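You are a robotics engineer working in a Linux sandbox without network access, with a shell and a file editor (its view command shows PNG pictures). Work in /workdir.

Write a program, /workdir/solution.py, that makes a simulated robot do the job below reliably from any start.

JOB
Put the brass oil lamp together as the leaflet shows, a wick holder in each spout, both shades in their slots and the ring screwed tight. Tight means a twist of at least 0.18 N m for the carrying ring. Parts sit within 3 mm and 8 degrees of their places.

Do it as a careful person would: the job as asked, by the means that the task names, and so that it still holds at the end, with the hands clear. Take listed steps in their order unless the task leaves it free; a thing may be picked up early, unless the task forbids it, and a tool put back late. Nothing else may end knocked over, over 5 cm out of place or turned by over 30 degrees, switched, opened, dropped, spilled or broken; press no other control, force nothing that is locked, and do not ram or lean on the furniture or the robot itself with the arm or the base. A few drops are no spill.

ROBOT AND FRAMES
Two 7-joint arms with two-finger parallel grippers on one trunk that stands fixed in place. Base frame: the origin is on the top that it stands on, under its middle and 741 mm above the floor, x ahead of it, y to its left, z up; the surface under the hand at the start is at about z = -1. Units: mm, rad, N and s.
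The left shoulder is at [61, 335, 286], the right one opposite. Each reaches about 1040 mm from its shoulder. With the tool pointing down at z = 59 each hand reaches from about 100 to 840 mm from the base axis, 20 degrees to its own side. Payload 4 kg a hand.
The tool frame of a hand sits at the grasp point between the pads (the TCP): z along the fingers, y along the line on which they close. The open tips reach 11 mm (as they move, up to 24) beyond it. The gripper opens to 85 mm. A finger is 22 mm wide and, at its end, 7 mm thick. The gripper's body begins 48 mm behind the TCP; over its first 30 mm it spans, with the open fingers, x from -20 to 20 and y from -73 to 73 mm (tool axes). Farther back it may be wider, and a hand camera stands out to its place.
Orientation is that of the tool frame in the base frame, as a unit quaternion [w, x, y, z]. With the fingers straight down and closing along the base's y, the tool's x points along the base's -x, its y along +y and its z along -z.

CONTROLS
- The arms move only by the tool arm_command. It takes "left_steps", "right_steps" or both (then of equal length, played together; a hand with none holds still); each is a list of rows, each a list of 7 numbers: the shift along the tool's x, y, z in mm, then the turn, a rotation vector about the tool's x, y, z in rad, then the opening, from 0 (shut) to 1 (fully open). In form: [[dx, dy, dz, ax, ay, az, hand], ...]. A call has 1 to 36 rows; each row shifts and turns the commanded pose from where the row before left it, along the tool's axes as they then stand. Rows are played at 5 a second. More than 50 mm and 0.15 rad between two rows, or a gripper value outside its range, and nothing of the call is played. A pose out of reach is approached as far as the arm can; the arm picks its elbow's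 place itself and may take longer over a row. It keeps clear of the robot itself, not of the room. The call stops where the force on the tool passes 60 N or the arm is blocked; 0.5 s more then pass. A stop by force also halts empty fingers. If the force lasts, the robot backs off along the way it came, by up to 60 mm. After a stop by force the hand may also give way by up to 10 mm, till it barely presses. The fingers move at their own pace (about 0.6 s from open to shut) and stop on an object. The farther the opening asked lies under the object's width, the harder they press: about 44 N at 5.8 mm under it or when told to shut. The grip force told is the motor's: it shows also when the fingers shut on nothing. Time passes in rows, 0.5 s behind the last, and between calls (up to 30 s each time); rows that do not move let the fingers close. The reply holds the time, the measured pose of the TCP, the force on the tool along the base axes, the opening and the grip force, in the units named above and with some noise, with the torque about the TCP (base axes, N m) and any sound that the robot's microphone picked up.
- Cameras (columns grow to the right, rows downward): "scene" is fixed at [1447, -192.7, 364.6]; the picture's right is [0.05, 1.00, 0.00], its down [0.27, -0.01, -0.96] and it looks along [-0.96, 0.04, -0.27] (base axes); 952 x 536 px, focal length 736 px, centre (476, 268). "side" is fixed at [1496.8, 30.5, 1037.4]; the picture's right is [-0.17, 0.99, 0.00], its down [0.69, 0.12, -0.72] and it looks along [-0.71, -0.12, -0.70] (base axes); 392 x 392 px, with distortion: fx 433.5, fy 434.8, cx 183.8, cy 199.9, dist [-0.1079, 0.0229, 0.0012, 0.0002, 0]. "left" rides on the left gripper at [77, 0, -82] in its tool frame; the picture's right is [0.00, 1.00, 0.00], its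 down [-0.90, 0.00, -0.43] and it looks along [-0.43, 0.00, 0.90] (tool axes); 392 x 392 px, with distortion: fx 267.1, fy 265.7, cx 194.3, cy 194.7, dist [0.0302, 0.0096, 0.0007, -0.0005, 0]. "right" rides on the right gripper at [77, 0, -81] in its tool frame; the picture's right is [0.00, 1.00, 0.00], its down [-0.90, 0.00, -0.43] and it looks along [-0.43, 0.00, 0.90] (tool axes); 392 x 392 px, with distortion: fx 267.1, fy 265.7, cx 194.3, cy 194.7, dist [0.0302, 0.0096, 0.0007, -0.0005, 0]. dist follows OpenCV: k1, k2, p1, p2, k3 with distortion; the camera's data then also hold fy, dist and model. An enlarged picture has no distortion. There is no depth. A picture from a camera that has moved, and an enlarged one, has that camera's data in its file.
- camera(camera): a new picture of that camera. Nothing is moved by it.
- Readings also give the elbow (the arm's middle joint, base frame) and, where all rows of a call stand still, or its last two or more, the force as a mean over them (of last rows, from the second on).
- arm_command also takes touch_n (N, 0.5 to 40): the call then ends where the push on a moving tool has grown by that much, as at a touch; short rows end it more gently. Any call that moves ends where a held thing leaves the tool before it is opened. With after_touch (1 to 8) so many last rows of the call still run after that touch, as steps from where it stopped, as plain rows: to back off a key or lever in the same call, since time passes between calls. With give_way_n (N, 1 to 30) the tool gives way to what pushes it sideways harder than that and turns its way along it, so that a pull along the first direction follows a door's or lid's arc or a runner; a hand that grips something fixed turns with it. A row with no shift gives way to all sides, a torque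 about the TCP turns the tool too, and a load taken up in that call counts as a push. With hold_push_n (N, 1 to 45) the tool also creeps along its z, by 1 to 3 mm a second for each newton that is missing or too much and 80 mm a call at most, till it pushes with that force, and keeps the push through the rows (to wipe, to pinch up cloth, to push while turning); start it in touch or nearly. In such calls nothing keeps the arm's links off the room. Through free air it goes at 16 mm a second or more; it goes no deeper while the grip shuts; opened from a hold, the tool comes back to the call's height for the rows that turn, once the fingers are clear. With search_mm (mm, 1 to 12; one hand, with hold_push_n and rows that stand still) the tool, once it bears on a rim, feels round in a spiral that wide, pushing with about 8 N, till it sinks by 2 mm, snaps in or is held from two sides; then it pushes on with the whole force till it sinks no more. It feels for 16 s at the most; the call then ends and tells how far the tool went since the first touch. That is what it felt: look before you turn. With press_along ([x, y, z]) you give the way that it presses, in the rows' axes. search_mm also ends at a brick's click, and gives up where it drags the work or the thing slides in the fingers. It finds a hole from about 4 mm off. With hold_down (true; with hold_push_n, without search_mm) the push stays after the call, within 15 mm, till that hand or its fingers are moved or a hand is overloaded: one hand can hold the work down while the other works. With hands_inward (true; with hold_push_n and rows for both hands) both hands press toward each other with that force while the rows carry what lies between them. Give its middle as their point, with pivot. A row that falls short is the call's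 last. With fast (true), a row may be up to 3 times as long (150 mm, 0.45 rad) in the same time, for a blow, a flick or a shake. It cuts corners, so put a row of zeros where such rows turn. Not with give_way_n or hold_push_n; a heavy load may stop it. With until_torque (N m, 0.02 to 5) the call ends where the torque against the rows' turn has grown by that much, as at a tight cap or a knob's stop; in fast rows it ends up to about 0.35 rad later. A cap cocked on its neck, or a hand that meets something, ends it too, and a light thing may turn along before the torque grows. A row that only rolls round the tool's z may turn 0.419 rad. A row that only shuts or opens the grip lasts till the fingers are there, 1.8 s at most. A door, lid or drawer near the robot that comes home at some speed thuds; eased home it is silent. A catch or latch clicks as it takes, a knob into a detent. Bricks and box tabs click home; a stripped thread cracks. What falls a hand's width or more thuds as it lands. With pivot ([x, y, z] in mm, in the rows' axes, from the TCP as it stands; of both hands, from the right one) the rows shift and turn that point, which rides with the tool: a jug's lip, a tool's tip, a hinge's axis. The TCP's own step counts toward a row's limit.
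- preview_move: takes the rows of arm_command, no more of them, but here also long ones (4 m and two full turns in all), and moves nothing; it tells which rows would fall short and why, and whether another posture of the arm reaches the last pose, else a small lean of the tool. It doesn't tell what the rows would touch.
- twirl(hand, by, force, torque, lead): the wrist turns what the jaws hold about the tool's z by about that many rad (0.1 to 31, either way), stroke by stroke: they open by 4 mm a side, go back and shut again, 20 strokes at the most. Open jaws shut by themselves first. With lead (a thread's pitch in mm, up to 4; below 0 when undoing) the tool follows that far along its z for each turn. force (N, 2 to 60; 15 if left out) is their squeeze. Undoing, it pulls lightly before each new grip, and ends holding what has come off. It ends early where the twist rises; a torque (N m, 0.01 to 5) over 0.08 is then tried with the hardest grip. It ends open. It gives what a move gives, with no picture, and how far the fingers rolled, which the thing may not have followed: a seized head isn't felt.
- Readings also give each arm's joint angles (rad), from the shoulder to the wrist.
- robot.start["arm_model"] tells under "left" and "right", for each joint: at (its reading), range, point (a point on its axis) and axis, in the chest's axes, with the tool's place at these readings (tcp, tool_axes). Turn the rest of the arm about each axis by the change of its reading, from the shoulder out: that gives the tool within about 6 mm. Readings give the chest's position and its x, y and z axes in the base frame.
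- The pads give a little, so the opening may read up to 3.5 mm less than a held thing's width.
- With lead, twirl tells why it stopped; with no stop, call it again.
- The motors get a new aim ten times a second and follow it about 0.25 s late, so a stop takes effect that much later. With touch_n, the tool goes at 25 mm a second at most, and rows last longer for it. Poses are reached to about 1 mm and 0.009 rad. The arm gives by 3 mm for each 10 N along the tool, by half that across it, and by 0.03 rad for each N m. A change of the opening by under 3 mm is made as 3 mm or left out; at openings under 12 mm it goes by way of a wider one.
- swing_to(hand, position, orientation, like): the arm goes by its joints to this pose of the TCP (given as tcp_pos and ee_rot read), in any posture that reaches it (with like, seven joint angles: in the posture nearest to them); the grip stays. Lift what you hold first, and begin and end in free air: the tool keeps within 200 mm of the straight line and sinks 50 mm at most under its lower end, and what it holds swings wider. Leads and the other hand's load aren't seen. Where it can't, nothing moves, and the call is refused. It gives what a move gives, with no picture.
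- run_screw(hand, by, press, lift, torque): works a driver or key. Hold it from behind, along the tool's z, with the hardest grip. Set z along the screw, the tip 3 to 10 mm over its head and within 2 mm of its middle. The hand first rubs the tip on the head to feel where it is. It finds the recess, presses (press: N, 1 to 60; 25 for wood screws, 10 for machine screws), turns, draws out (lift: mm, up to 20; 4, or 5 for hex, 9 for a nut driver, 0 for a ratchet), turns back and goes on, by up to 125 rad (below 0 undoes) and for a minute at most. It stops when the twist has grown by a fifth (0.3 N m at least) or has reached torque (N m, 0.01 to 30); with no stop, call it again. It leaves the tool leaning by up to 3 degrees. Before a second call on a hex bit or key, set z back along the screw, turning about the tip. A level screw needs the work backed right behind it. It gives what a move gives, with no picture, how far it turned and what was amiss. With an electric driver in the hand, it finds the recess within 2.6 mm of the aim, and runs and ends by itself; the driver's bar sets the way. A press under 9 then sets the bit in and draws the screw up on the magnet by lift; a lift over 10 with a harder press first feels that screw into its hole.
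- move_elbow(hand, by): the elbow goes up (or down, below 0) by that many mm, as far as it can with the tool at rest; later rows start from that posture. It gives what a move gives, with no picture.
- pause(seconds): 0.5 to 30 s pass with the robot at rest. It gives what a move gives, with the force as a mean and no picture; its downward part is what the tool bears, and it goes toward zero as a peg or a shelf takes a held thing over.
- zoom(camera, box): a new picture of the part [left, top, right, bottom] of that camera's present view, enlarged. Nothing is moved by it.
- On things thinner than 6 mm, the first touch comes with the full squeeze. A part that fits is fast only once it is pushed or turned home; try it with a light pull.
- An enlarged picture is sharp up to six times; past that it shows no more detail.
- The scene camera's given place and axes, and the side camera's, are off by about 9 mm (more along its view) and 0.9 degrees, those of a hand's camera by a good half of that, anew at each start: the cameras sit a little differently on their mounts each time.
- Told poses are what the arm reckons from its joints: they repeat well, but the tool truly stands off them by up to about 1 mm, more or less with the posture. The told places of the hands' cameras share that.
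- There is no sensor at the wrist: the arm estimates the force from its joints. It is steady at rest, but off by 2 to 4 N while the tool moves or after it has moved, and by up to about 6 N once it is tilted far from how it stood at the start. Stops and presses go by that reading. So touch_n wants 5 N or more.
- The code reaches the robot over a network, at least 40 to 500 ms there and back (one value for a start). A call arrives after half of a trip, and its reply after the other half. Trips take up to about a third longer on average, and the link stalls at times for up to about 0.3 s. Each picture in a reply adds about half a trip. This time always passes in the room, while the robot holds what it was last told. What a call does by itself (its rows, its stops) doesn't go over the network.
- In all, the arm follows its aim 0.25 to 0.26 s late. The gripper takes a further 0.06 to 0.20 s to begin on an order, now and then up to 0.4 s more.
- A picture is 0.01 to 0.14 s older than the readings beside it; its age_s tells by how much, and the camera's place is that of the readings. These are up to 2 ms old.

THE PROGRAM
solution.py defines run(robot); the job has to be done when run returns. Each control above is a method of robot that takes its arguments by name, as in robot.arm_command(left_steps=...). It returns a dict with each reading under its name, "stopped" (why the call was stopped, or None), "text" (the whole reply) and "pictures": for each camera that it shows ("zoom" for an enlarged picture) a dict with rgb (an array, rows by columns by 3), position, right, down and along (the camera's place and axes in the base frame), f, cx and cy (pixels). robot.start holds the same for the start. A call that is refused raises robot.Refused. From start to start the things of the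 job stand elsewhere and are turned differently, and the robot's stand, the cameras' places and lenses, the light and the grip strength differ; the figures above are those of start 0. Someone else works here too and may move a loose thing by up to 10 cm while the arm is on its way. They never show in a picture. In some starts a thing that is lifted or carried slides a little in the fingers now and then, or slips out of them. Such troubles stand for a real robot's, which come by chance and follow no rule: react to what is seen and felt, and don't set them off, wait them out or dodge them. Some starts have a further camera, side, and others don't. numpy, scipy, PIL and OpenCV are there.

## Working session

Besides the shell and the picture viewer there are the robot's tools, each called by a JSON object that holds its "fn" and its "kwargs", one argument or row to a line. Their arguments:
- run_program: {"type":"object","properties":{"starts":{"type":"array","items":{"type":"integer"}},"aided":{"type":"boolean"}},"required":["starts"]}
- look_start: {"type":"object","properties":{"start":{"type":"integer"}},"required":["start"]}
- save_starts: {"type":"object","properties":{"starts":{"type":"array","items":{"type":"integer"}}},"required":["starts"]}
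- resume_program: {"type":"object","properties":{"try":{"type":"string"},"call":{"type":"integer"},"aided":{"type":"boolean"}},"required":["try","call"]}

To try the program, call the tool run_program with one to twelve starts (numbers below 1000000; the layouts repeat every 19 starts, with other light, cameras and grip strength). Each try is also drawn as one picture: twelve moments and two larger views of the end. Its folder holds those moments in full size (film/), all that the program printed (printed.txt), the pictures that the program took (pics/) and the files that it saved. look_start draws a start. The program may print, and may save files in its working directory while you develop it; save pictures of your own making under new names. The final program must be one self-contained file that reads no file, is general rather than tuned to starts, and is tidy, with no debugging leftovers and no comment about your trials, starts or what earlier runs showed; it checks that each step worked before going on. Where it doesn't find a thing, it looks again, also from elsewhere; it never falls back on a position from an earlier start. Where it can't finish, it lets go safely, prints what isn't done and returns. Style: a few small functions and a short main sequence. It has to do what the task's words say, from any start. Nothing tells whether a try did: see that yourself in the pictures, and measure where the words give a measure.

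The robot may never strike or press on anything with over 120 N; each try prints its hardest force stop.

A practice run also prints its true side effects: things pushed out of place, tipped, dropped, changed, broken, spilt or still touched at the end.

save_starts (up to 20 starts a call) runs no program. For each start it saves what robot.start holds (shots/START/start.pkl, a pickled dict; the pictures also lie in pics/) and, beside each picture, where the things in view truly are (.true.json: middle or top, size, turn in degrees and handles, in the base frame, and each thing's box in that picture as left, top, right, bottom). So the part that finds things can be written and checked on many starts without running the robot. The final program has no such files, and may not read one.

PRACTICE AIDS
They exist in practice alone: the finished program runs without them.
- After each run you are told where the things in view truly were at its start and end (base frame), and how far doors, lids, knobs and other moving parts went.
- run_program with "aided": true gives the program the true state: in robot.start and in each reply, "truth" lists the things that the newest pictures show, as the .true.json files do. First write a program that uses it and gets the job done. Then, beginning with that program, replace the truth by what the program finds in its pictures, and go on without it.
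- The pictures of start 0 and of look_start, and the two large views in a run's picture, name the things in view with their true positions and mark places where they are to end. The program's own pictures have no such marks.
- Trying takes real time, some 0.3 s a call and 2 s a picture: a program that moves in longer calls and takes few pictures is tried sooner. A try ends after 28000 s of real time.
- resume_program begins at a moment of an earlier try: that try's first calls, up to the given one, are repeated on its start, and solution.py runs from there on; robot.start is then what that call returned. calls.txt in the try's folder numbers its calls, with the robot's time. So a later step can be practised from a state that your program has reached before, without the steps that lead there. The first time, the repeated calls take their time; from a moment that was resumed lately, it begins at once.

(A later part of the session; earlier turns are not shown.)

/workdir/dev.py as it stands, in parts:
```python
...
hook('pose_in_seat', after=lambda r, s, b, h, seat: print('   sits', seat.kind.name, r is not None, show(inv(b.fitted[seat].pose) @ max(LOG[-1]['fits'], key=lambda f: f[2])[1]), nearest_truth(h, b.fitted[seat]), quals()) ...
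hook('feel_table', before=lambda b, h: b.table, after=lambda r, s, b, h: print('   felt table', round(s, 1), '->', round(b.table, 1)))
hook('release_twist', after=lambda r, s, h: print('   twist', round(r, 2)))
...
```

{"fn": "run_program", "kwargs": {
  "starts": [61,60,65,34,40,42,39,8],
  "aided": true
}}

```text
start 61: the program ran to its end; ended at 1098 s after 785 calls; force stops 0; side effects: none; picture: runs/031_start61/film.png
truly, at the start (base frame, mm): lamp foot middle [557.0, -281.0, 100.0], turned -157.0 degrees; vase turning middle [699.0, -213.0, 16.0], turned -97.0 degrees; ball turning middle [502.0, 5.0, 5.0], turned -21.0 degrees; oil font middle [716.0, -464.0, 13.0], turned -3.0 degrees; wick holder middle [301.0, 122.0, 13.0], turned -168.0 degrees; wick holder middle [364.0, 100.0, 13.0], turned 22.0 degrees; wick holder middle [290.0, -168.0, 13.0], turned -8.0 degrees; wick holder middle [378.0, 154.0, 13.0], turned -70.0 degrees; font cover middle [365.0, -243.0, 2.0], turned -177.0 degrees; shade arm middle [848.0, -279.0, 1.0], turned 154.0 degrees; lamp shade middle [258.0, 21.0, 34.0], turned 130.0 degrees; lamp shade middle [211.0, 76.0, 34.0], turned 130.0 degrees; spool turning middle [449.0, -69.0, 15.0], turned -60.0 degrees; wooden collar middle [257.0, 196.0, 1.0], turned -56.0 degrees; carrying ring middle [390.0, -135.0, 3.0], turned -76.0 degrees; oil lamp leaflet middle [358.0, -496.0, 128.0], turned 145.0 degrees
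truly, at the end (base frame, mm): lamp foot middle [558.0, -281.0, 100.0], turned -157.0 degrees; vase turning middle [559.0, -282.0, 38.0], turned -118.0 degrees; ball turning middle [559.0, -281.0, 69.0], turned 6.0 degrees; oil font middle [558.0, -282.0, 97.0], turned 23.0 degrees; wick holder middle [615.0, -305.0, 115.0], turned -161.0 degrees; wick holder middle [500.0, -258.0, 115.0], turned 17.0 degrees; wick holder middle [582.0, -224.0, 115.0], turned 14.0 degrees; wick holder middle [534.0, -339.0, 115.0], turned -62.0 degrees; font cover middle [559.0, -281.0, 122.0], turned 179.0 degrees; shade arm middle [559.0, -281.0, 135.0], turned -157.0 degrees; lamp shade middle [493.0, -309.0, 164.0], turned 23.0 degrees; lamp shade middle [625.0, -252.0, 164.0], turned -157.0 degrees; spool turning middle [559.0, -282.0, 161.0], turned -53.0 degrees; wooden collar middle [559.0, -281.0, 187.0], turned -47.0 degrees; carrying ring middle [558.0, -281.0, 220.0], turned -34.0 degrees; oil lamp leaflet middle [358.0, -496.0, 128.0], turned 145.0 degrees
The lamp is put together.

start 60: the program ran to its end; ended at 1074 s after 836 calls; force stops 0; side effects: none; picture: runs/031_start60/film.png
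truly, at the start (base frame, mm): lamp foot middle [544.0, -43.0, 104.0], turned 71.0 degrees; vase turning middle [419.0, -270.0, 20.0], turned -141.0 degrees; ball turning middle [497.0, -217.0, 9.0], turned -152.0 degrees; oil font middle [664.0, -387.0, 17.0], turned -113.0 degrees; wick holder middle [263.0, -41.0, 18.0], turned 31.0 degrees; wick holder middle [152.0, 162.0, 18.0], turned 36.0 degrees; wick holder middle [310.0, 241.0, 18.0], turned 160.0 degrees; wick holder middle [248.0, -111.0, 18.0], turned 125.0 degrees; font cover middle [784.0, -130.0, 6.0], turned 174.0 degrees; shade arm middle [696.0, -262.0, 5.0], turned 127.0 degrees; lamp shade middle [340.0, 40.0, 39.0], turned 175.0 degrees; lamp shade middle [269.0, 46.0, 39.0], turned 175.0 degrees; spool turning middle [367.0, -88.0, 19.0], turned 163.0 degrees; wooden collar middle [376.0, 104.0, 5.0], turned -136.0 degrees; carrying ring middle [192.0, 248.0, 7.0], turned -83.0 degrees; oil lamp leaflet middle [447.0, -476.0, 132.0], turned 142.0 degrees
truly, at the end (base frame, mm): lamp foot middle [544.0, -43.0, 104.0], turned 71.0 degrees; vase turning middle [545.0, -43.0, 42.0], turned -142.0 degrees; ball turning middle [544.0, -44.0, 73.0], turned -167.0 degrees; oil font middle [545.0, -43.0, 101.0], turned -109.0 degrees; wick holder middle [489.0, -71.0, 120.0], turned 37.0 degrees; wick holder middle [517.0, 13.0, 120.0], turned 16.0 degrees; wick holder middle [601.0, -16.0, 120.0], turned 173.0 degrees; wick holder middle [572.0, -98.0, 120.0], turned 110.0 degrees; font cover middle [544.0, -44.0, 126.0], turned -174.0 degrees; shade arm middle [544.0, -43.0, 139.0], turned -109.0 degrees; lamp shade middle [521.0, -111.0, 168.0], turned -108.0 degrees; lamp shade middle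 [568.0, 25.0, 168.0], turned -108.0 degrees; spool turning middle [544.0, -44.0, 165.0], turned 144.0 degrees; wooden collar middle [545.0, -43.0, 191.0], turned -140.0 degrees; carrying ring middle [544.0, -43.0, 224.0], turned -146.0 degrees; oil lamp leaflet middle [447.0, -476.0, 132.0], turned 142.0 degrees
Setback: the vase is not in the hand.
Setback: the font is no longer there.
The lamp is put together.

start 65: the program ran to its end; ended at 1157 s after 878 calls; force stops 0; side effects: none; picture: runs/031_start65/film.png
truly, at the start (base frame, mm): lamp foot middle [402.0, -162.0, 96.0], turned 32.0 degrees; vase turning middle [278.0, -62.0, 12.0], turned -128.0 degrees; ball turning middle [236.0, 174.0, 1.0], turned 150.0 degrees; oil font middle [548.0, -296.0, 9.0], turned 167.0 degrees; wick holder middle [448.0, 46.0, 10.0], turned -101.0 degrees; wick holder middle [73.0, -4.0, 10.0], turned -162.0 degrees; wick holder middle [415.0, 104.0, 10.0], turned -1.0 degrees; wick holder middle [293.0, -251.0, 10.0], turned 12.0 degrees; font cover middle [533.0, -58.0, -2.0], turned -14.0 degrees; shade arm middle [682.0, -465.0, -3.0], turned -29.0 degrees; lamp shade middle [230.0, 23.0, 31.0], turned 116.0 degrees; lamp shade middle [198.0, 88.0, 31.0], turned 116.0 degrees; spool turning middle [420.0, -3.0, 11.0], turned -171.0 degrees; wooden collar middle [371.0, 79.0, -3.0], turned -60.0 degrees; carrying ring middle [295.0, 123.0, -1.0], turned -29.0 degrees; oil lamp leaflet middle [349.0, -548.0, 124.0], turned 142.0 degrees
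truly, at the end (base frame, mm): lamp foot middle [402.0, -162.0, 96.0], turned 32.0 degrees; vase turning middle [402.0, -162.0, 34.0], turned -116.0 degrees; ball turning middle [401.0, -162.0, 65.0], turned 156.0 degrees; oil font middle [402.0, -162.0, 93.0], turned -148.0 degrees; wick holder middle [388.0, -222.0, 112.0], turned -88.0 degrees; wick holder middle [342.0, -147.0, 112.0], turned -17.0 degrees; wick holder middle [463.0, -175.0, 112.0], turned -4.0 degrees; font cover middle [402.0, -162.0, 118.0], turned -58.0 degrees; shade arm middle [402.0, -161.0, 131.0], turned 31.0 degrees; lamp shade middle [463.0, -125.0, 161.0], turned 31.0 degrees; lamp shade middle [340.0, -199.0, 161.0], turned 31.0 degrees; spool turning middle [402.0, -161.0, 157.0], turned 175.0 degrees; wooden collar middle [402.0, -161.0, 183.0], turned -74.0 degrees; carrying ring middle [402.0, -161.0, 216.0], turned -33.0 degrees; oil lamp leaflet middle [349.0, -548.0, 124.0], turned 142.0 degrees
Setback: the ball is no longer there.
The lamp is put together.

start 34: the program ran to its end; ended at 1238 s after 861 calls; force stops 0; side effects: none; picture: runs/031_start34/film.png
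truly, at the start (base frame, mm): lamp foot middle [426.0, -154.0, 104.0], turned 142.0 degrees; vase turning middle [840.0, -209.0, 20.0], turned 154.0 degrees; ball turning middle [374.0, -27.0, 9.0], turned 29.0 degrees; oil font middle [601.0, -230.0, 17.0], turned 146.0 degrees; wick holder middle [277.0, -200.0, 17.0], turned 74.0 degrees; wick holder middle [49.0, 197.0, 17.0], turned 160.0 degrees; wick holder middle [161.0, -169.0, 17.0], turned 130.0 degrees; wick holder middle [125.0, -58.0, 17.0], turned -22.0 degrees; font cover middle [635.0, -68.0, 6.0], turned -37.0 degrees; shade arm middle [768.0, -319.0, 5.0], turned -42.0 degrees; lamp shade middle [289.0, 5.0, 38.0], turned 143.0 degrees; lamp shade middle [232.0, 48.0, 38.0], turned 143.0 degrees; spool turning middle [201.0, 166.0, 19.0], turned -18.0 degrees; wooden collar middle [511.0, 59.0, 5.0], turned 104.0 degrees; carrying ring middle [334.0, 114.0, 7.0], turned -133.0 degrees; oil lamp leaflet middle [405.0, -464.0, 132.0], turned 153.0 degrees
truly, at the end (base frame, mm): lamp foot middle [428.0, -155.0, 104.0], turned 141.0 degrees; vase turning middle [429.0, -155.0, 42.0], turned 131.0 degrees; ball turning middle [428.0, -155.0, 73.0], turned 37.0 degrees; oil font middle [428.0, -155.0, 101.0], turned 141.0 degrees; wick holder middle [422.0, -93.0, 119.0], turned 68.0 degrees; wick holder middle [490.0, -149.0, 119.0], turned -179.0 degrees; wick holder middle [435.0, -217.0, 119.0], turned 117.0 degrees; wick holder middle [366.0, -162.0, 119.0], turned -31.0 degrees; font cover middle [428.0, -155.0, 126.0], turned -26.0 degrees; shade arm middle [429.0, -155.0, 139.0], turned -38.0 degrees; lamp shade middle [372.0, -110.0, 168.0], turned 142.0 degrees; lamp shade middle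 [485.0, -199.0, 168.0], turned 142.0 degrees; spool turning middle [428.0, -154.0, 165.0], turned -11.0 degrees; wooden collar middle [428.0, -154.0, 191.0], turned 111.0 degrees; carrying ring middle [428.0, -155.0, 224.0], turned 85.0 degrees; oil lamp leaflet middle [405.0, -464.0, 132.0], turned 153.0 degrees
Setback: the left hand did not get through.
Setback: the shade arm is not in the hand.
Setback: the carrying ring is not in the hand.
The lamp is put together.

start 40: the program ran to its end; ended at 1263 s after 763 calls; force stops 0; side effects: none; picture: runs/031_start40/film.png
truly, at the start (base frame, mm): lamp foot middle [434.0, -124.0, 98.0], turned -150.0 degrees; vase turning middle [804.0, -241.0, 14.0], turned -95.0 degrees; ball turning middle [282.0, 196.0, 3.0], turned 18.0 degrees; oil font middle [637.0, -129.0, 11.0], turned -38.0 degrees; wick holder middle [557.0, 26.0, 11.0], turned 52.0 degrees; wick holder middle [271.0, 269.0, 11.0], turned 36.0 degrees; wick holder middle [352.0, 4.0, 11.0], turned -91.0 degrees; wick holder middle [259.0, -124.0, 11.0], turned -14.0 degrees; font cover middle [410.0, 120.0, 0.0], turned 151.0 degrees; shade arm middle [706.0, -35.0, -1.0], turned 158.0 degrees; lamp shade middle [301.0, 89.0, 32.0], turned 147.0 degrees; lamp shade middle [241.0, 129.0, 32.0], turned 147.0 degrees; spool turning middle [253.0, -186.0, 13.0], turned 145.0 degrees; wooden collar middle [184.0, 299.0, -1.0], turned 160.0 degrees; carrying ring middle [498.0, 82.0, 1.0], turned 176.0 degrees; oil lamp leaflet middle [644.0, -453.0, 125.0], turned 141.0 degrees
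truly, at the end (base frame, mm): lamp foot middle [434.0, -123.0, 98.0], turned -150.0 degrees; vase turning middle [433.0, -123.0, 36.0], turned -105.0 degrees; ball turning middle [433.0, -122.0, 67.0], turned 48.0 degrees; oil font middle [434.0, -123.0, 95.0], turned 30.0 degrees; wick holder middle [374.0, -106.0, 113.0], turned 50.0 degrees; wick holder middle [450.0, -63.0, 113.0], turned 33.0 degrees; wick holder middle [417.0, -183.0, 113.0], turned -77.0 degrees; wick holder middle [493.0, -139.0, 113.0], turned 1.0 degrees; font cover middle [435.0, -124.0, 120.0], turned 165.0 degrees; shade arm middle [434.0, -123.0, 133.0], turned -150.0 degrees; lamp shade middle [497.0, -87.0, 162.0], turned -150.0 degrees; lamp shade middle [371.0, -159.0, 162.0], turned -151.0 degrees; spool turning middle [434.0, -123.0, 159.0], turned 144.0 degrees; wooden collar middle [434.0, -123.0, 185.0], turned 144.0 degrees; carrying ring middle [434.0, -123.0, 218.0], turned -32.0 degrees; oil lamp leaflet middle [644.0, -453.0, 125.0], turned 141.0 degrees
The lamp is put together.

start 42: the program ran to its end; ended at 1585 s after 946 calls; force stops 1, the hardest at 60 N; side effects: none; picture: runs/031_start42/film.png
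truly, at the start (base frame, mm): lamp foot middle [557.0, -281.0, 96.0], turned -157.0 degrees; vase turning middle [699.0, -213.0, 12.0], turned -97.0 degrees; ball turning middle [502.0, 5.0, 1.0], turned -21.0 degrees; oil font middle [716.0, -464.0, 9.0], turned -3.0 degrees; wick holder middle [301.0, 122.0, 9.0], turned -168.0 degrees; wick holder middle [364.0, 100.0, 9.0], turned 22.0 degrees; wick holder middle [290.0, -168.0, 9.0], turned -8.0 degrees; wick holder middle [378.0, 154.0, 9.0], turned -70.0 degrees; font cover middle [365.0, -243.0, -2.0], turned -177.0 degrees; shade arm middle [848.0, -279.0, -3.0], turned 154.0 degrees; lamp shade middle [258.0, 21.0, 30.0], turned 130.0 degrees; lamp shade middle [211.0, 76.0, 30.0], turned 130.0 degrees; spool turning middle [449.0, -69.0, 11.0], turned -60.0 degrees; wooden collar middle [257.0, 196.0, -3.0], turned -56.0 degrees; carrying ring middle [390.0, -135.0, -1.0], turned -76.0 degrees; oil lamp leaflet middle [358.0, -496.0, 123.0], turned 145.0 degrees
truly, at the end (base frame, mm): lamp foot middle [558.0, -279.0, 96.0], turned -157.0 degrees; vase turning middle [557.0, -279.0, 34.0], turned -112.0 degrees; ball turning middle [557.0, -280.0, 65.0], turned -15.0 degrees; oil font middle [557.0, -279.0, 93.0], turned 18.0 degrees; wick holder middle [510.0, -407.0, -2.0], turned 104.0 degrees; wick holder middle [502.0, -251.0, 111.0], turned 6.0 degrees; wick holder middle [613.0, -307.0, 111.0], turned -54.0 degrees; wick holder middle [585.0, -224.0, 111.0], turned -68.0 degrees; font cover middle [365.0, -243.0, -2.0], turned -177.0 degrees; shade arm middle [848.0, -279.0, -3.0], turned 154.0 degrees; lamp shade middle [258.0, 21.0, 30.0], turned 130.0 degrees; lamp shade middle [211.0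, 76.0, 30.0], turned 130.0 degrees; spool turning middle [449.0, -69.0, 11.0], turned -60.0 degrees; wooden collar middle [257.0, 196.0, -3.0], turned -56.0 degrees; carrying ring middle [390.0, -135.0, -1.0], turned -76.0 degrees; oil lamp leaflet middle [358.0, -496.0, 123.0], turned 145.0 degrees
Setback: the wick holder is not in the hand.
Setback: the wick holder is not in the hand.
Setback: the wick holder is not in the hand.
Setback: the wick holder is not in the hand.
Setback: the wick holder is not in the hand.
Setback: the wick holder has slipped out.
Setback: the wick holder is not in the hand.
Setback: the wick holder cannot be taken where it is.
Setback: the wick holder cannot be taken where it is.
Setback: the wick holder cannot be taken where it is.
Setback: the wick holder cannot be taken where it is.
Setback: the wick holder cannot be taken where it is.
Setback: the wick holder cannot be taken where it is.
Setback: the wick holder cannot be taken where it is.
Setback: the wick holder cannot be taken where it is.
Setback: the wick holder cannot be taken where it is.
Setback: the wick holder cannot be taken where it is.
Setback: the wick holder cannot be taken where it is.
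Setback: the wick holder cannot be taken where it is.
Setback: the wick holder cannot be taken where it is.
Setback: the wick holder cannot be taken where it is.
Not fitted: wick holder, font cover, shade arm, spool, collar, carrying ring, shade, shade.

start 39: the program ran to its end; ended at 1182 s after 883 calls; force stops 0; side effects: none; picture: runs/031_start39/film.png
truly, at the start (base frame, mm): lamp foot middle [171.0, -132.0, 101.0], turned 90.0 degrees; vase turning middle [-2.0, -217.0, 17.0], turned -51.0 degrees; ball turning middle [198.0, 316.0, 6.0], turned 62.0 degrees; oil font middle [177.0, -419.0, 14.0], turned -84.0 degrees; wick holder middle [78.0, -53.0, 14.0], turned -162.0 degrees; wick holder middle [191.0, 261.0, 14.0], turned -110.0 degrees; wick holder middle [165.0, -2.0, 14.0], turned -158.0 degrees; wick holder middle [7.0, -88.0, 14.0], turned -37.0 degrees; font cover middle [286.0, -476.0, 3.0], turned 133.0 degrees; shade arm middle [315.0, -223.0, 2.0], turned -93.0 degrees; lamp shade middle [172.0, 85.0, 35.0], turned 107.0 degrees; lamp shade middle [152.0, 154.0, 35.0], turned 107.0 degrees; spool turning middle [244.0, 238.0, 16.0], turned 154.0 degrees; wooden collar middle [279.0, -53.0, 2.0], turned 21.0 degrees; carrying ring middle [305.0, 317.0, 4.0], turned -137.0 degrees
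truly, at the end (base frame, mm): lamp foot middle [170.0, -132.0, 101.0], turned 90.0 degrees; vase turning middle [169.0, -132.0, 39.0], turned -53.0 degrees; ball turning middle [170.0, -132.0, 70.0], turned 47.0 degrees; oil font middle [170.0, -132.0, 98.0], turned -90.0 degrees; wick holder middle [214.0, -89.0, 116.0], turned -146.0 degrees; wick holder middle [126.0, -176.0, 116.0], turned -39.0 degrees; wick holder middle [214.0, -176.0, 116.0], turned 176.0 degrees; font cover middle [171.0, -132.0, 122.0], turned 136.0 degrees; shade arm middle [171.0, -132.0, 135.0], turned -89.0 degrees; lamp shade middle [172.0, -204.0, 165.0], turned 91.0 degrees; lamp shade middle [170.0, -61.0, 165.0], turned 91.0 degrees; spool turning middle [171.0, -132.0, 161.0], turned 169.0 degrees; wooden collar middle [171.0, -132.0, 187.0], turned 6.0 degrees; carrying ring middle [170.0, -132.0, 221.0], turned 47.0 degrees
Setback: the carrying ring is not in the hand.
The lamp is put together.

start 8: the program ran to its end; ended at 1440 s after 828 calls; force stops 0; side effects: none; picture: runs/031_start8/film.png
truly, at the start (base frame, mm): lamp foot middle [402.0, -162.0, 96.0], turned 32.0 degrees; vase turning middle [278.0, -62.0, 12.0], turned -128.0 degrees; ball turning middle [236.0, 174.0, 1.0], turned 150.0 degrees; oil font middle [548.0, -296.0, 9.0], turned 167.0 degrees; wick holder middle [448.0, 46.0, 10.0], turned -101.0 degrees; wick holder middle [73.0, -4.0, 10.0], turned -162.0 degrees; wick holder middle [415.0, 104.0, 10.0], turned -1.0 degrees; wick holder middle [293.0, -251.0, 10.0], turned 12.0 degrees; font cover middle [533.0, -58.0, -2.0], turned -14.0 degrees; shade arm middle [682.0, -465.0, -3.0], turned -29.0 degrees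; lamp shade middle [230.0, 23.0, 31.0], turned 116.0 degrees; lamp shade middle [198.0, 88.0, 31.0], turned 116.0 degrees; spool turning middle [420.0, -3.0, 11.0], turned -171.0 degrees; wooden collar middle [371.0, 80.0, -3.0], turned -60.0 degrees; carrying ring middle [295.0, 123.0, -1.0], turned -29.0 degrees; oil lamp leaflet middle [349.0, -548.0, 124.0], turned 142.0 degrees
truly, at the end (base frame, mm): lamp foot middle [402.0, -162.0, 96.0], turned 32.0 degrees; vase turning middle [402.0, -162.0, 34.0], turned -92.0 degrees; ball turning middle [403.0, -162.0, 65.0], turned -180.0 degrees; oil font middle [402.0, -162.0, 93.0], turned -147.0 degrees; wick holder middle [415.0, -101.0, 112.0], turned -95.0 degrees; wick holder middle [389.0, -223.0, 112.0], turned 108.0 degrees; wick holder middle [463.0, -175.0, 112.0], turned -15.0 degrees; wick holder middle [341.0, -148.0, 112.0], turned 5.0 degrees; font cover middle [402.0, -161.0, 118.0], turned -28.0 degrees; shade arm middle [402.0, -161.0, 131.0], turned 32.0 degrees; lamp shade middle [341.0, -200.0, 161.0], turned 33.0 degrees; lamp shade middle [463.0, -122.0, 161.0], turned 32.0 degrees; spool turning middle [402.0, -162.0, 157.0], turned 176.0 degrees; wooden collar middle [402.0, -161.0, 183.0], turned -73.0 degrees; carrying ring middle [402.0, -162.0, 216.0], turned -28.0 degrees; oil lamp leaflet middle [349.0, -548.0, 124.0], turned 142.0 degrees
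Setback: the wick holder is not as it was.
The lamp is put together.
```

```bash
cd /workdir && cat seg.sh ev.sh; grep -n -v -E "^#" runs/031_start42/out.txt | grep -n -A200 "== wick" | cut -d- -f2- | grep -v -E "plans [0-9]+$" | cut -c1-200 | head -90
```

```text
# sh seg.sh RUN FROM TO : compact log lines
sed -n "$2,$3p" runs/$1/out.txt | sed -E 's/ +/ /g; s/\[ /[/g; s/ \]/]/g; s/; the commanded pose.*//; s/the force on the tool changed by as much as was asked/TOUCH/; s/ \((left|right) hand\)//; s/([0-9]\.[0-9])[0-9]/\1/g; s/ Mz [-.0-9]+ q \[[^]]*\]//' | grep -v preview | cut -c1-${W:-170}
# sh ev.sh RUN FROMPATTERN N [SKIP]: events only (no moves)
awk -v p="$2" 'index($0,p){f=1} f' runs/$1/out.txt | grep -vE "^#|^   plans|!! advance|^Setback" | tail -n +$((${4:-0}+1)) | head -$3 | sed -E 's/ +/ /g; s/\[ /[/g; s/ \]/]/g; s/([0-9]\.[0-9])[0-9]/\1/g; s/ cpu.*//; s/true yaw/y/; s/ tilt / t/' | cut -c1-${W:-150}
164.73   -4.01] [ 0. -0. -0.] cpu 56 call 273
161:   plan wick holder fit 7 right take [-75.  10.] leave [-58.82  10.  ] w 14.8 [-5.14 -0.   38.3 ]
165:   !! take the wick holder is not in the hand
166:   !! advance the wick holder is not in the hand
167:Setback: the wick holder is not in the hand.
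4.  ] [0. 0. 0.] cpu 61 call 297
177:   plan wick holder fit 6 right take [30. 10.] leave [31.18 10.  ] w 14.8 [-5.14 -0.   38.3 ]
181:   !! take the wick holder is not in the hand
182:   !! advance the wick holder is not in the hand
183:Setback: the wick holder is not in the hand.
4.  ] [0. 0. 0.] cpu 69 call 323
192:   plan wick holder fit 6 right take [45. 10.] leave [31.18 10.  ] w 14.8 [-5.14 -0.   38.3 ]
196:   !! take the wick holder is not in the hand
197:   !! advance the wick holder is not in the hand
198:Setback: the wick holder is not in the hand.
211:   table -2.8 foot [ 557.27 -278.93   -2.83] [16.18  0.    0.  ] puzzles [] missing [] [('spool', 450, -68, 0), ('carry', 397, -131, 101), ('shade', 262, 22, 0), ('shade', 217, 76, 0), ('colla', 2
4.  ] [-0. -0.  0.] cpu 83 call 384
217:   plan wick holder fit 6 right take [30. 10.] leave [31.18 10.  ] w 14.8 [-5.14 -0.   38.3 ]
222:   took [380.19 155.35  -2.87] [30.  0. -0.] err [2.19 1.35 6.63] true yaw -70.0 tilt 0 pic 88 q [0.89]
226:   in hand moved [-2.04  0.58  5.19] [ 0.88 -0.13  0.16] err [ 1.42 -0.35  0.66] true yaw -69.0 tilt 2 pic 89 q [0.66 0.65 0.84 0.84 0.86 0.86 0.84 0.85 0.67]
227:   seat [ 587.81 -222.87   99.17] [-161.55    0.      0.  ] moved [0.68 1.78] 2.3 err [3.12 0.72 6.17] true yaw 18.0 tilt 0 pic 90 q [0.59 0.59 0.59 0.59 0.58]
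234:   home True [ 0.54 -0.89  3.49]
237:   sits wick holder True [-0.86 -0.47 -0.22] [-3.15 -1.27  0.26] err [2.81 1.13 6.67] true yaw -69.0 tilt 0 pic 91 q [0.9  0.9  0.9  0.92 0.89 0.55 0.48]
168.95   -2.83] [0. 0. 0.] cpu 89 call 420
244:   plan wick holder fit 7 right take [135.  10.] leave [93.45 10.  ] w 14.8 [-5.14 -0.   38.3 ]
249:   took [ 291.34 -166.55   -2.88] [135.   0.  -0.] err [-1.66  1.45  6.62] true yaw -10.0 tilt 0 pic 92 q [0.93]
253:   in hand moved [-2.9  -0.33  6.33] [-1.53  0.29 -0.26] err [ 0.05 -0.14  0.09] true yaw -52.0 tilt 2 pic 93 q [0.52 0.54 0.8  0.8  0.8  0.81 0.84 0.85 0.62]
254:   seat [ 613.74 -306.88   99.17] [-162.02    0.      0.  ] moved [-1.79 -0.91] 0.5 err [1.56 0.26 6.17] true yaw 18.0 tilt 0 pic 94 q [0.59 0.61 0.59 0.6  0.59]
261:   home False [ 0.23 -0.07  3.03]
264:   sits wick holder True [ 2.11  0.92 -0.48] [ 3.31 -1.1  -0.06] err [0.74 0.12 6.67] true yaw -54.0 tilt 0 pic 95 q [0.93 0.94 0.94 0.94 0.96 0.44 0.96]
2.83] [-0.  0. -0.] cpu 94 call 455
271:   plan wick holder fit 5 right take [60. 10.] leave [32.98 10.  ] w 14.8 [-5.14 -0.   38.3 ]
275:   !! take the wick holder is not in the hand
276:   !! advance the wick holder is not in the hand
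277:Setback: the wick holder is not in the hand.
2.83] [-0.  0. -0.] cpu 99 call 481
286:   plan wick holder fit 5 right take [15. 10.] leave [ 2.98 10.  ] w 14.8 [-5.14 -0.   38.3 ]
290:   !! take the wick holder is not in the hand
291:   !! advance the wick holder is not in the hand
292:Setback: the wick holder is not in the hand.
2.83] [-0.  0. -0.] cpu 104 call 504
301:   plan wick holder fit 5 right take [ 0. 10.] leave [ 2.98 10.  ] w 14.8 [-5.14 -0.   38.3 ]
306:   took [304.34 123.87  -2.87] [-0.  0. -0.] err [ 2.34 -0.13  6.63] true yaw -167.0 tilt 0 pic 105 q [0.9]
310:   !! look_in_hand the wick holder has slipped out
311:   !! advance the wick holder has slipped out
312:Setback: the wick holder has slipped out.
324:   table -2.8 foot [ 558.56 -278.74   -2.83] [16.18  0.    0.  ] puzzles [] missing [] [('spool', 450, -68, 0), ('carry', 397, -131, 101), ('shade', 262, 22, 0), ('shade', 217, 76, 0), ('colla', 2
325:   sits wick holder False [ 0. -0.  0.] [-0.  0.  0.] err [1.25 0.67 6.67] true yaw -68.0 tilt 0 pic 133 q [0. 0. 0. 0. 0. 0. 0.]
326:   sits wick holder False [ 0. -0.  0.] [-0.  0.  0.] err [0.74 0.12 6.67] true yaw -54.0 tilt 0 pic 134 q [0. 0. 0. 0. 0. 0. 0.]
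331:   sits wick holder True [ 0.26 -3.22 -0.82] [0.4  0.1  0.24] err [1.25 0.67 6.67] true yaw -68.0 tilt 0 pic 135 q [0.95 0.95 0.95 0.9  0.38 0.94 0.15]
332:   sits wick holder True [-0.47 -2.02 -0.9 ] [-2.91  0.25 -0.07] err [0.74 0.12 6.67] true yaw -54.0 tilt 0 pic 136 q [0.93 0.93 0.93 0.94 0.94 0.46 0.54]
2.83] [-0.  0. -0.] cpu 126 call 582
342:   located 3 0.84 [ 469.57 -414.82   -1.3 ] [ 92.55 -86.61 104.28]
343:   examined wick holder [ 489.11 -407.14    4.47] [ 469.57 -414.82   -1.3 ] [ 92.55 -86.61 104.28] err [ 0.28 -1.47  0.43] true yaw 107.0 tilt 90 pic 139
348:   plan wick holder fit 5 right take [-15.  10.] leave [-27.02  10.  ] w 14.8 [-5.14 -0.   38.3 ]
353:   took [367.   102.06  -2.86] [-15.   0.  -0.] err [ 2.   -0.94  6.64] true yaw 19.0 tilt 0 pic 140 q [0.87]
357:   in hand moved [-2.03 -0.04  6.16] [0.01 0.01 0.  ] err [ 0.53 -0.51 -0.08] true yaw 6.0 tilt 0 pic 141 q [0.63 0.63 0.89 0.88 0.89 0.88 0.9  0.91 0.6 ]
358:   seat [ 502.57 -251.61   99.17] [-161.88    0.      0.  ] moved [-0.81 -1.01] 0.1 err [ 0.82 -0.61  6.17] true yaw 18.0 tilt 0 pic 142 q [0.61 0.61 0.62 0.61 0.61]
362:   home True [ 0.47 -0.33  3.74]
365:   sits wick holder True [ 1.92 -0.11 -0.74] [ 0.41 -1.24 -0.16] err [ 0.57 -0.61  6.67] true yaw 6.0 tilt 0 pic 143 q [0.94 0.94 0.94 0.94 0.93 0.45 0.91]
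414.82   -1.3 ] [ 92.55 -86.61 104.28] cpu 140 call 633
372:   plan wick holder fit 22 right take [-163.42   40.86] leave [138.12 -50.  ] w 14.8 [ 5.32 -0.   36.46]
377:   !! take the wick holder is not in the hand
378:   !! advance the wick holder is not in the hand
379:Setback: the wick holder is not in the hand.
412.16    4.46] [104.3    0.    89.98] cpu 142 call 669
397:   located 3 0.79 [ 492.7  -412.58   -1.6 ] [-70.65 -72.51 -95.99]
398:   examined wick holder [ 509.77 -407.42    4.47] [ 492.7  -412.58   -1.6 ] [-70.65 -72.51 -95.99] err [ 0.67 -1.22 -0.18] true yaw 104.0 tilt 90 pic 157
405:   !! advance the wick holder cannot be taken where it is
406:Setback: the wick holder cannot be taken where it is.
412.58   -1.6 ] [-70.65 -72.51 -95.99] cpu 323 call 704
415:   !! advance the wick holder cannot be taken where it is
416:Setback: the wick holder cannot be taken where it is.
426:   table -2.8 foot [ 557.82 -279.61   -2.83] [16.18  0.    0.  ] puzzles [] missing [] [('spool', 450, -68, 0), ('shade', 262, 22, 0), ('colla', 261, 194, 0), ('shade', 845, -280, 0), ('font ', 36
412.58   -1.6 ] [-70.65 -72.51 -95.99] cpu 511 call 748
434:   !! advance the wick holder cannot be taken where it is
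435:Setback: the wick holder cannot be taken where it is.
412.58   -1.6 ] [-70.65 -72.51 -95.99] cpu 688 call 753
444:   !! advance the wick holder cannot be taken where it is
445:Setback: the wick holder cannot be taken where it is.
412.58   -1.6 ] [-70.65 -72.51 -95.99] cpu 864 call 757
454:   !! advance the wick holder cannot be taken where it is
455:Setback: the wick holder cannot be taken where it is.
465:   table -2.8 foot [ 557.82 -279.61   -2.83] [16.18  0.    0.  ] puzzles [] missing [] [('spool', 450, -68, 0), ('shade', 262, 22, 0), ('colla', 261, 194, 0), ('shade', 845, -280, 0), ('font ', 36
412.58   -1.6 ] [-70.65 -72.51 -95.99] cpu 1046 call 796
473:   !! advance the wick holder cannot be taken where it is
474:Setback: the wick holder cannot be taken where it is.
412.58   -1.6 ] [-70.65 -72.51 -95.99] cpu 1224 call 803
483:   !! advance the wick holder cannot be taken where it is
484:Setback: the wick holder cannot be taken where it is.
```

```bash
cd /workdir && grep -n -E "feel_table|felt table|   table " runs/031_start42/out.txt | head -5 | cut -c1-330; grep -n -E "60 N|passed|overload" runs/031_start42/out.txt | cut -c1-420; grep -h "felt table" runs/0[23]*/out.txt | tr '\n' ';' | sed 's/   felt table//g'; n=$(grep -n "felt table" runs/031_start42/out.txt | cut -d: -f1); W=230 sh seg.sh 031_start42 $((n-8)) $((n+50))
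```

```text
13:   table -2.8 foot [ 556.23 -284.02   -2.83] [49.17  0.   -0.  ] puzzles [] missing [] [('spool', 450, -68, 0), ('carry', 397, -131, 101), ('wick ', 294, -165, 0), ('shade', 262, 22, 0), ('shade', 217, 76, 0), ('wick ', 305, 122, 0), ('ball', 503, 6, 0), ('colla', 261, 194, 0), ('wick ', 367, 100, 0), ('wick ', 380, 154, 0), 
18:#64 t109.9 feel_table r [560.1 -89.5  14.3] [  0.11   0.   179.89] w 0.0 F [0.1, -0.2, 2.0] Mz -0.12 q [ 0.3  0.9 -0.3  1.4  0.3  0.8 -0.7] stopped in row 20 (right hand): the force on the tool changed by as much as was asked; the commanded pose now lies on the row's line, as far along as the tool got
19:#66 t112.1 feel_table r [560.5 -90.1  90.9] [  -0.46    0.12 -179.66] w 0.0 F [0.5, 0.8, 0.7] Mz -0.11 q [ 0.3  0.8 -0.3  1.4  0.3  1.  -0.7]
23:#73 t124.0 feel_table r [360.2 -30.2  14.3] [ -0.34   0.11 179.77] w 0.0 F [0.4, -0.3, 1.9] Mz 0.1 q [ 0.6  0.7 -0.2  1.9  0.3  0.5 -1.1] stopped in row 21 (right hand): the force on the tool changed by as much as was asked; the commanded pose now lies on the row's line, as far along as the tool got
24:#75 t125.3 feel_table r [359.5 -30.2  91.4] [  0.11   0.   179.77] w 0.0 F [0.7, 0.6, 0.4] Mz 0.01 q [ 0.6  0.6 -0.3  1.9  0.3  0.7 -1. ]
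180:#311 t458.1 stay r [302.1 123.1  40.9] [  29.89  -10.06 -179.71] w 6.4 F [-1.2, -0.1, 4.5] Mz -0.1 q [ 1.   0.7 -0.2  1.8  0.5  0.5 -1. ] stopped in row 1 (right hand): the force on the tool passed its limit at 60 N (the readings are from after the stop); the commanded pose is now the measured one
 -9.5 -> -10.0; -3.4 -> -1.9; -9.9 -> -9.3; -5.4 -> -5.8; -4.3 -> -4.3; -3.6 -> -4.9; -7.6 -> -7.4; -5.4 -> -4.3; -0.7 -> -0.8; -10.3 -> -9.5; -9.9 -> -9.4; -9.4 -> -10.7; -2.8 -> -1.5; -8.8 -> -9.4; -3.8 -> -4.9; -10.6 -> -10.0; -9.1 -> -10.9; -5.0 -> -2.1; -10.0 -> -9.5; -5.2 -> -6.2; -4.7 -> -4.4; -3.9 -> -5.0; -1.1 -> -0.8; -12.0 -> -10.6; -3.1 -> -1.5; -7.6 -> -5.0; -8.7 -> -7.9; -2.8 -> -2.8; -0.6 -> -1.3; -5.6 -> -5.5; -8.8 -> -9.2; -8.2 -> -9.1;#132 t207.8 stay l [420.1 29.8 91.5] [0. 0. 180.] w 0.0 F [1.8, 2.0, 1.5]
#135 t211.7 follow l [480.2 -150.4 31.] [0. 0. -179.8] w 0.0 F [-0.9, 2.0, 0.6]
#136 t216.4 feel_table l [480.4 -150.3 14.4] [0. 0. 180.] w 0.0 F [-1.0, 2.5, 5.9]
#138 t217.8 feel_table l [479.5 -149.1 88.6] [0. 0. 180.] w 0.0 F [-0.5, 1.1, 0.5]
#139 t218.7 stay l [479.9 -149.2 88.3] [0. 0. 180.] w 0.0 F [-0.3, 1.5, 1.4]
#142 t222.3 follow l [319.4 -90.6 31.3] [0. 0. 180.] w 0.0 F [0.2, 1.8, 0.6]
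#143 t227.4 feel_table l [319.7 -90.5 14.3] [0. 0. 180.] w 0.0 F [0.2, 2.5, 1.9] stopped in row 20: TOUCH
#145 t228.7 feel_table l [320. -89.9 91.4] [0. -0.1 180.] w 0.0 F [0.4, 0.4, 0.6]
 felt table -2.8 -> -2.8
== vase [699.6 -215.2 -2.8] [-0. -0. 0.] cpu 43 call 145
 plans 78
#149 t233.0 follow l [524.2 -141.5 80.8] [-26.8 -32.8 179.8] w 52.4 F [-0.2, 0.9, 0.7]
#151 t235.6 follow l [659.5 -178. 73.7] [-45.3 -55.1 -179.7] w 52.4 F [-0.1, 0.6, 0.7]
#153 t237.5 follow l [661. -174.9 72.] [-44.4 -54.8 179.5] w 52.4 F [0.8, 0.7, 0.0]
 plan vase fit 5 left take [-45. 55.] leave [-55.8 55.] w 39.4 [-17.2 -0. 19.8]
#156 t239.6 take l [675.2 -188.6 54.4] [-45.3 -55.1 -179.7] w 52.4 F [-1.6, 0.7, -0.2]
#158 t242.5 take l [691.8 -206.8 22.4] [-45.0 -54.8 179.7] w 52.4 F [0.5, 0.1, 1.4]
#159 t244.4 stay l [692. -206.3 22.6] [-44.9 -54.8 179.8] w 39.2 F [0.5, 0.6, 0.8]
#160 t246.5 take l [656.6 -171.9 71.8] [-45.0 -54.8 179.7] w 39.2 F [-0.1, 0.3, -3.3]
 took [696.6 -210.7 -3.] [-45. 0. -0.] err [-2.3 2.2 6.] true yaw -97.0 tilt 0 pic 35 q [0.6]
#163 t251.3 follow l [543. -211.8 256.4] [-55.6 -55.2 -179.7] w 39.2 F [0.2, 0.9, -1.1]
#165 t252.5 follow l [543.6 -212.6 258.2] [-55.8 -54.9 179.8] w 39.2 F [0.2, -0.2, -1.5]
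 in hand moved [-3.3 0.2 6.7] [-0.0 0.2 -0.1] err [0.1 0.0 0.0] true yaw -109.0 tilt 0 pic 36 q [0.4 0.4 0.9 0.9 0.9 0.9 0.9 0.9 0.5]
 seat [556.6 -277.6 19.1] [-40.4 0. 0.] moved [0.4 6.3] 89.6 err [-0.3 3.3 6.1] true yaw -157.0 tilt 0 pic 37 q [0.4 0.4 0.3 0.4 0.5 0.3 0.4 0.4 0.6 0.5 0.2 0.4 0.6 0.6]
#169 t258.2 settle l [550.6 -270.1 245.3] [-56.3 -54.3 -179.7] w 39.2 F [0.0, 0.5, -1.8]
#170 t259.1 settle l [551.3 -268.5 244.8] [-56.2 -54.3 -179.6] w 39.2 F [0.0, 0.7, -1.8]
#171 t260.1 settle l [551. -269.8 245.6] [-56.2 -54.3 -179.6] w 39.2 F [0.6, 0.0, -2.0]
#172 t263.8 lower l [551.2 -269.8 217.] [-56.1 -54.4 -179.8] w 39.2 F [-1.2, 1.3, -1.4]
#173 t271.0 lower l [551.2 -271.3 59.] [-56.4 -54.4 -179.7] w 39.2 F [-0.9, -2.9, 1.3]
#174 t273.1 lower l [551.3 -270.7 50.2] [-56.2 -54.5 -179.7] w 39.2 F [-0.8, -3.3, 0.7]
 home True [0.2 -1.2 -1.2]
#175 t274.2 stay l [552.7 -270.4 49.1] [-56.2 -54.5 -179.7] w 52.4 F [0.9, 0.9, 1.5]
#177 t276.6 let_go l [524.8 -229.9 100.1] [-56.2 -54.5 -179.7] w 52.4 F [-0.6, -0.6, -0.7]
 sits vase True [1.1 -1.1 -4.0] [-2.4 0.6 0.1] err [-0.3 2.3 6.1] true yaw -112.0 tilt 0 pic 38 q [0.7 0.7 0.6 0.8 0.7 0.7 0.6]
== ball [502.8 6.0 -4.0] [-0. 0. -0.] cpu 47 call 178
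 plans 93
#182 t281.5 follow l [513.6 -81.1 86.6] [-72.8 -54.4 179.9] w 45.6 F [0.0, 1.8, 0.9]
#184 t284.2 follow l [503.1 64.8 71.7] [-90.3 -54.9 -179.8] w 45.6 F [-0.8, 1.8, 0.5]
#186 t285.4 follow l [503.1 67.1 67.5] [-90.0 -55.3 179.9] w 45.6 F [-0.5, 1.4, -0.5]
 plan ball fit 6 left take [-90. 55.] leave [-85.4 55.] w 32 [-12.6 -0. 22.8]
#189 t288.2 take l [502.8 44.7 53.6] [-90.1 -54.9 -179.9] w 45.6 F [-0.7, -0.2, 0.5]
#191 t291.4 take l [502.8 20.2 20.1] [-90.1 -54.9 -179.9] w 45.6 F [-0.5, 1.6, 0.2]
#192 t292.7 stay l [502.7 20. 20.2] [-89.7 -54.9 -179.9] w 32.0 F [-0.1, 0.8, 0.4]
#193 t295.0 take l [503.4 69.6 70.7] [-89.5 -54.8 179.3] w 32.0 F [-1.0, 2.2, -1.1]
 took [502.5 8.2 -2.9] [-90. -0. 0.] err [0.5 3.2 6.0] true yaw -21.0 tilt 0 pic 39 q [0.4]
#196 t298.0 follow l [526. -133.8 70.8] [-86.7 -55.0 -179.2] w 32.0 F [-1.2, 1.0, -0.7]
#198 t300.6 follow l [537.8 -218.3 255.9] [-84.9 -54.9 179.7] w 32.0 F [-0.7, 1.6, -0.9]
#200 t301.8 follow l [536.4 -219.1 254.9] [-84.7 -55.0 179.5] w 32.0 F [-0.5, 1.5, -0.1]
 in hand moved [-2.9 -0.2 6.1] [0.0 0.9 0.1] err [-0.3 -0.2 0.8] true yaw -17.0 tilt 0 pic 40 q [0.5 0.5 0.8 0.7 0.8 0.8 0.8 0.8 0.6]
 seat [556.2 -277.1 61.1] [13.8 0. 0.] moved [-0.4 0.4] 54.3 err [-0.8 2.8 6.1] true yaw -157.0 tilt 0 pic 41 q [0.7 0.7 0.6 0.6 0.5 0.7 0.6 0.5 0.5 0.6 0.6 0.6 0.6 0.6]
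#204 t307.0 settle l [554.9 -262.8 241.6] [-85.2 -53.8 179.9] w 32.0 F [-0.7, 1.8, -1.9]
#205 t310.5 lower l [555.2 -262.5 215.6] [-85.2 -54.0 179.9] w 32.0 F [0.4, 1.7, 1.5]
#206 t316.1 lower l [555.4 -263.7 97.9] [-85.4 -54.1 -179.8] w 32.0 F [-0.1, -2.6, 1.6]
#207 t318.2 lower l [555.3 -263.6 88.4] [-85.4 -54.0 -179.7] w 32.0 F [0.1, -2.4, 0.4]
 home True [0.4 -1.2 -2.1]
#208 t319.8 stay l [555.4 -263.6 88.5] [-85.4 -54.0 -179.7] w 44.8 F [-1.3, 0.9, 0.4]
#210 t321.9 let_go l [551.1 -212.8 137.8] [-85.6 -54.0 -179.6] w 44.8 F [-1.3, 0.5, -0.5]
 sits ball True [-1.6 0.4 0.0] [6.6 3.2 -0.0] err [-0.8 2.8 6.1] true yaw -15.0 tilt 0 pic 42 q [0.6 0.6 0.6 0.6 0.6 0.6 0.6]
== font [715.9 -462.4 -2.9] [176.7 -0. -0.] cpu 51 call 211
```

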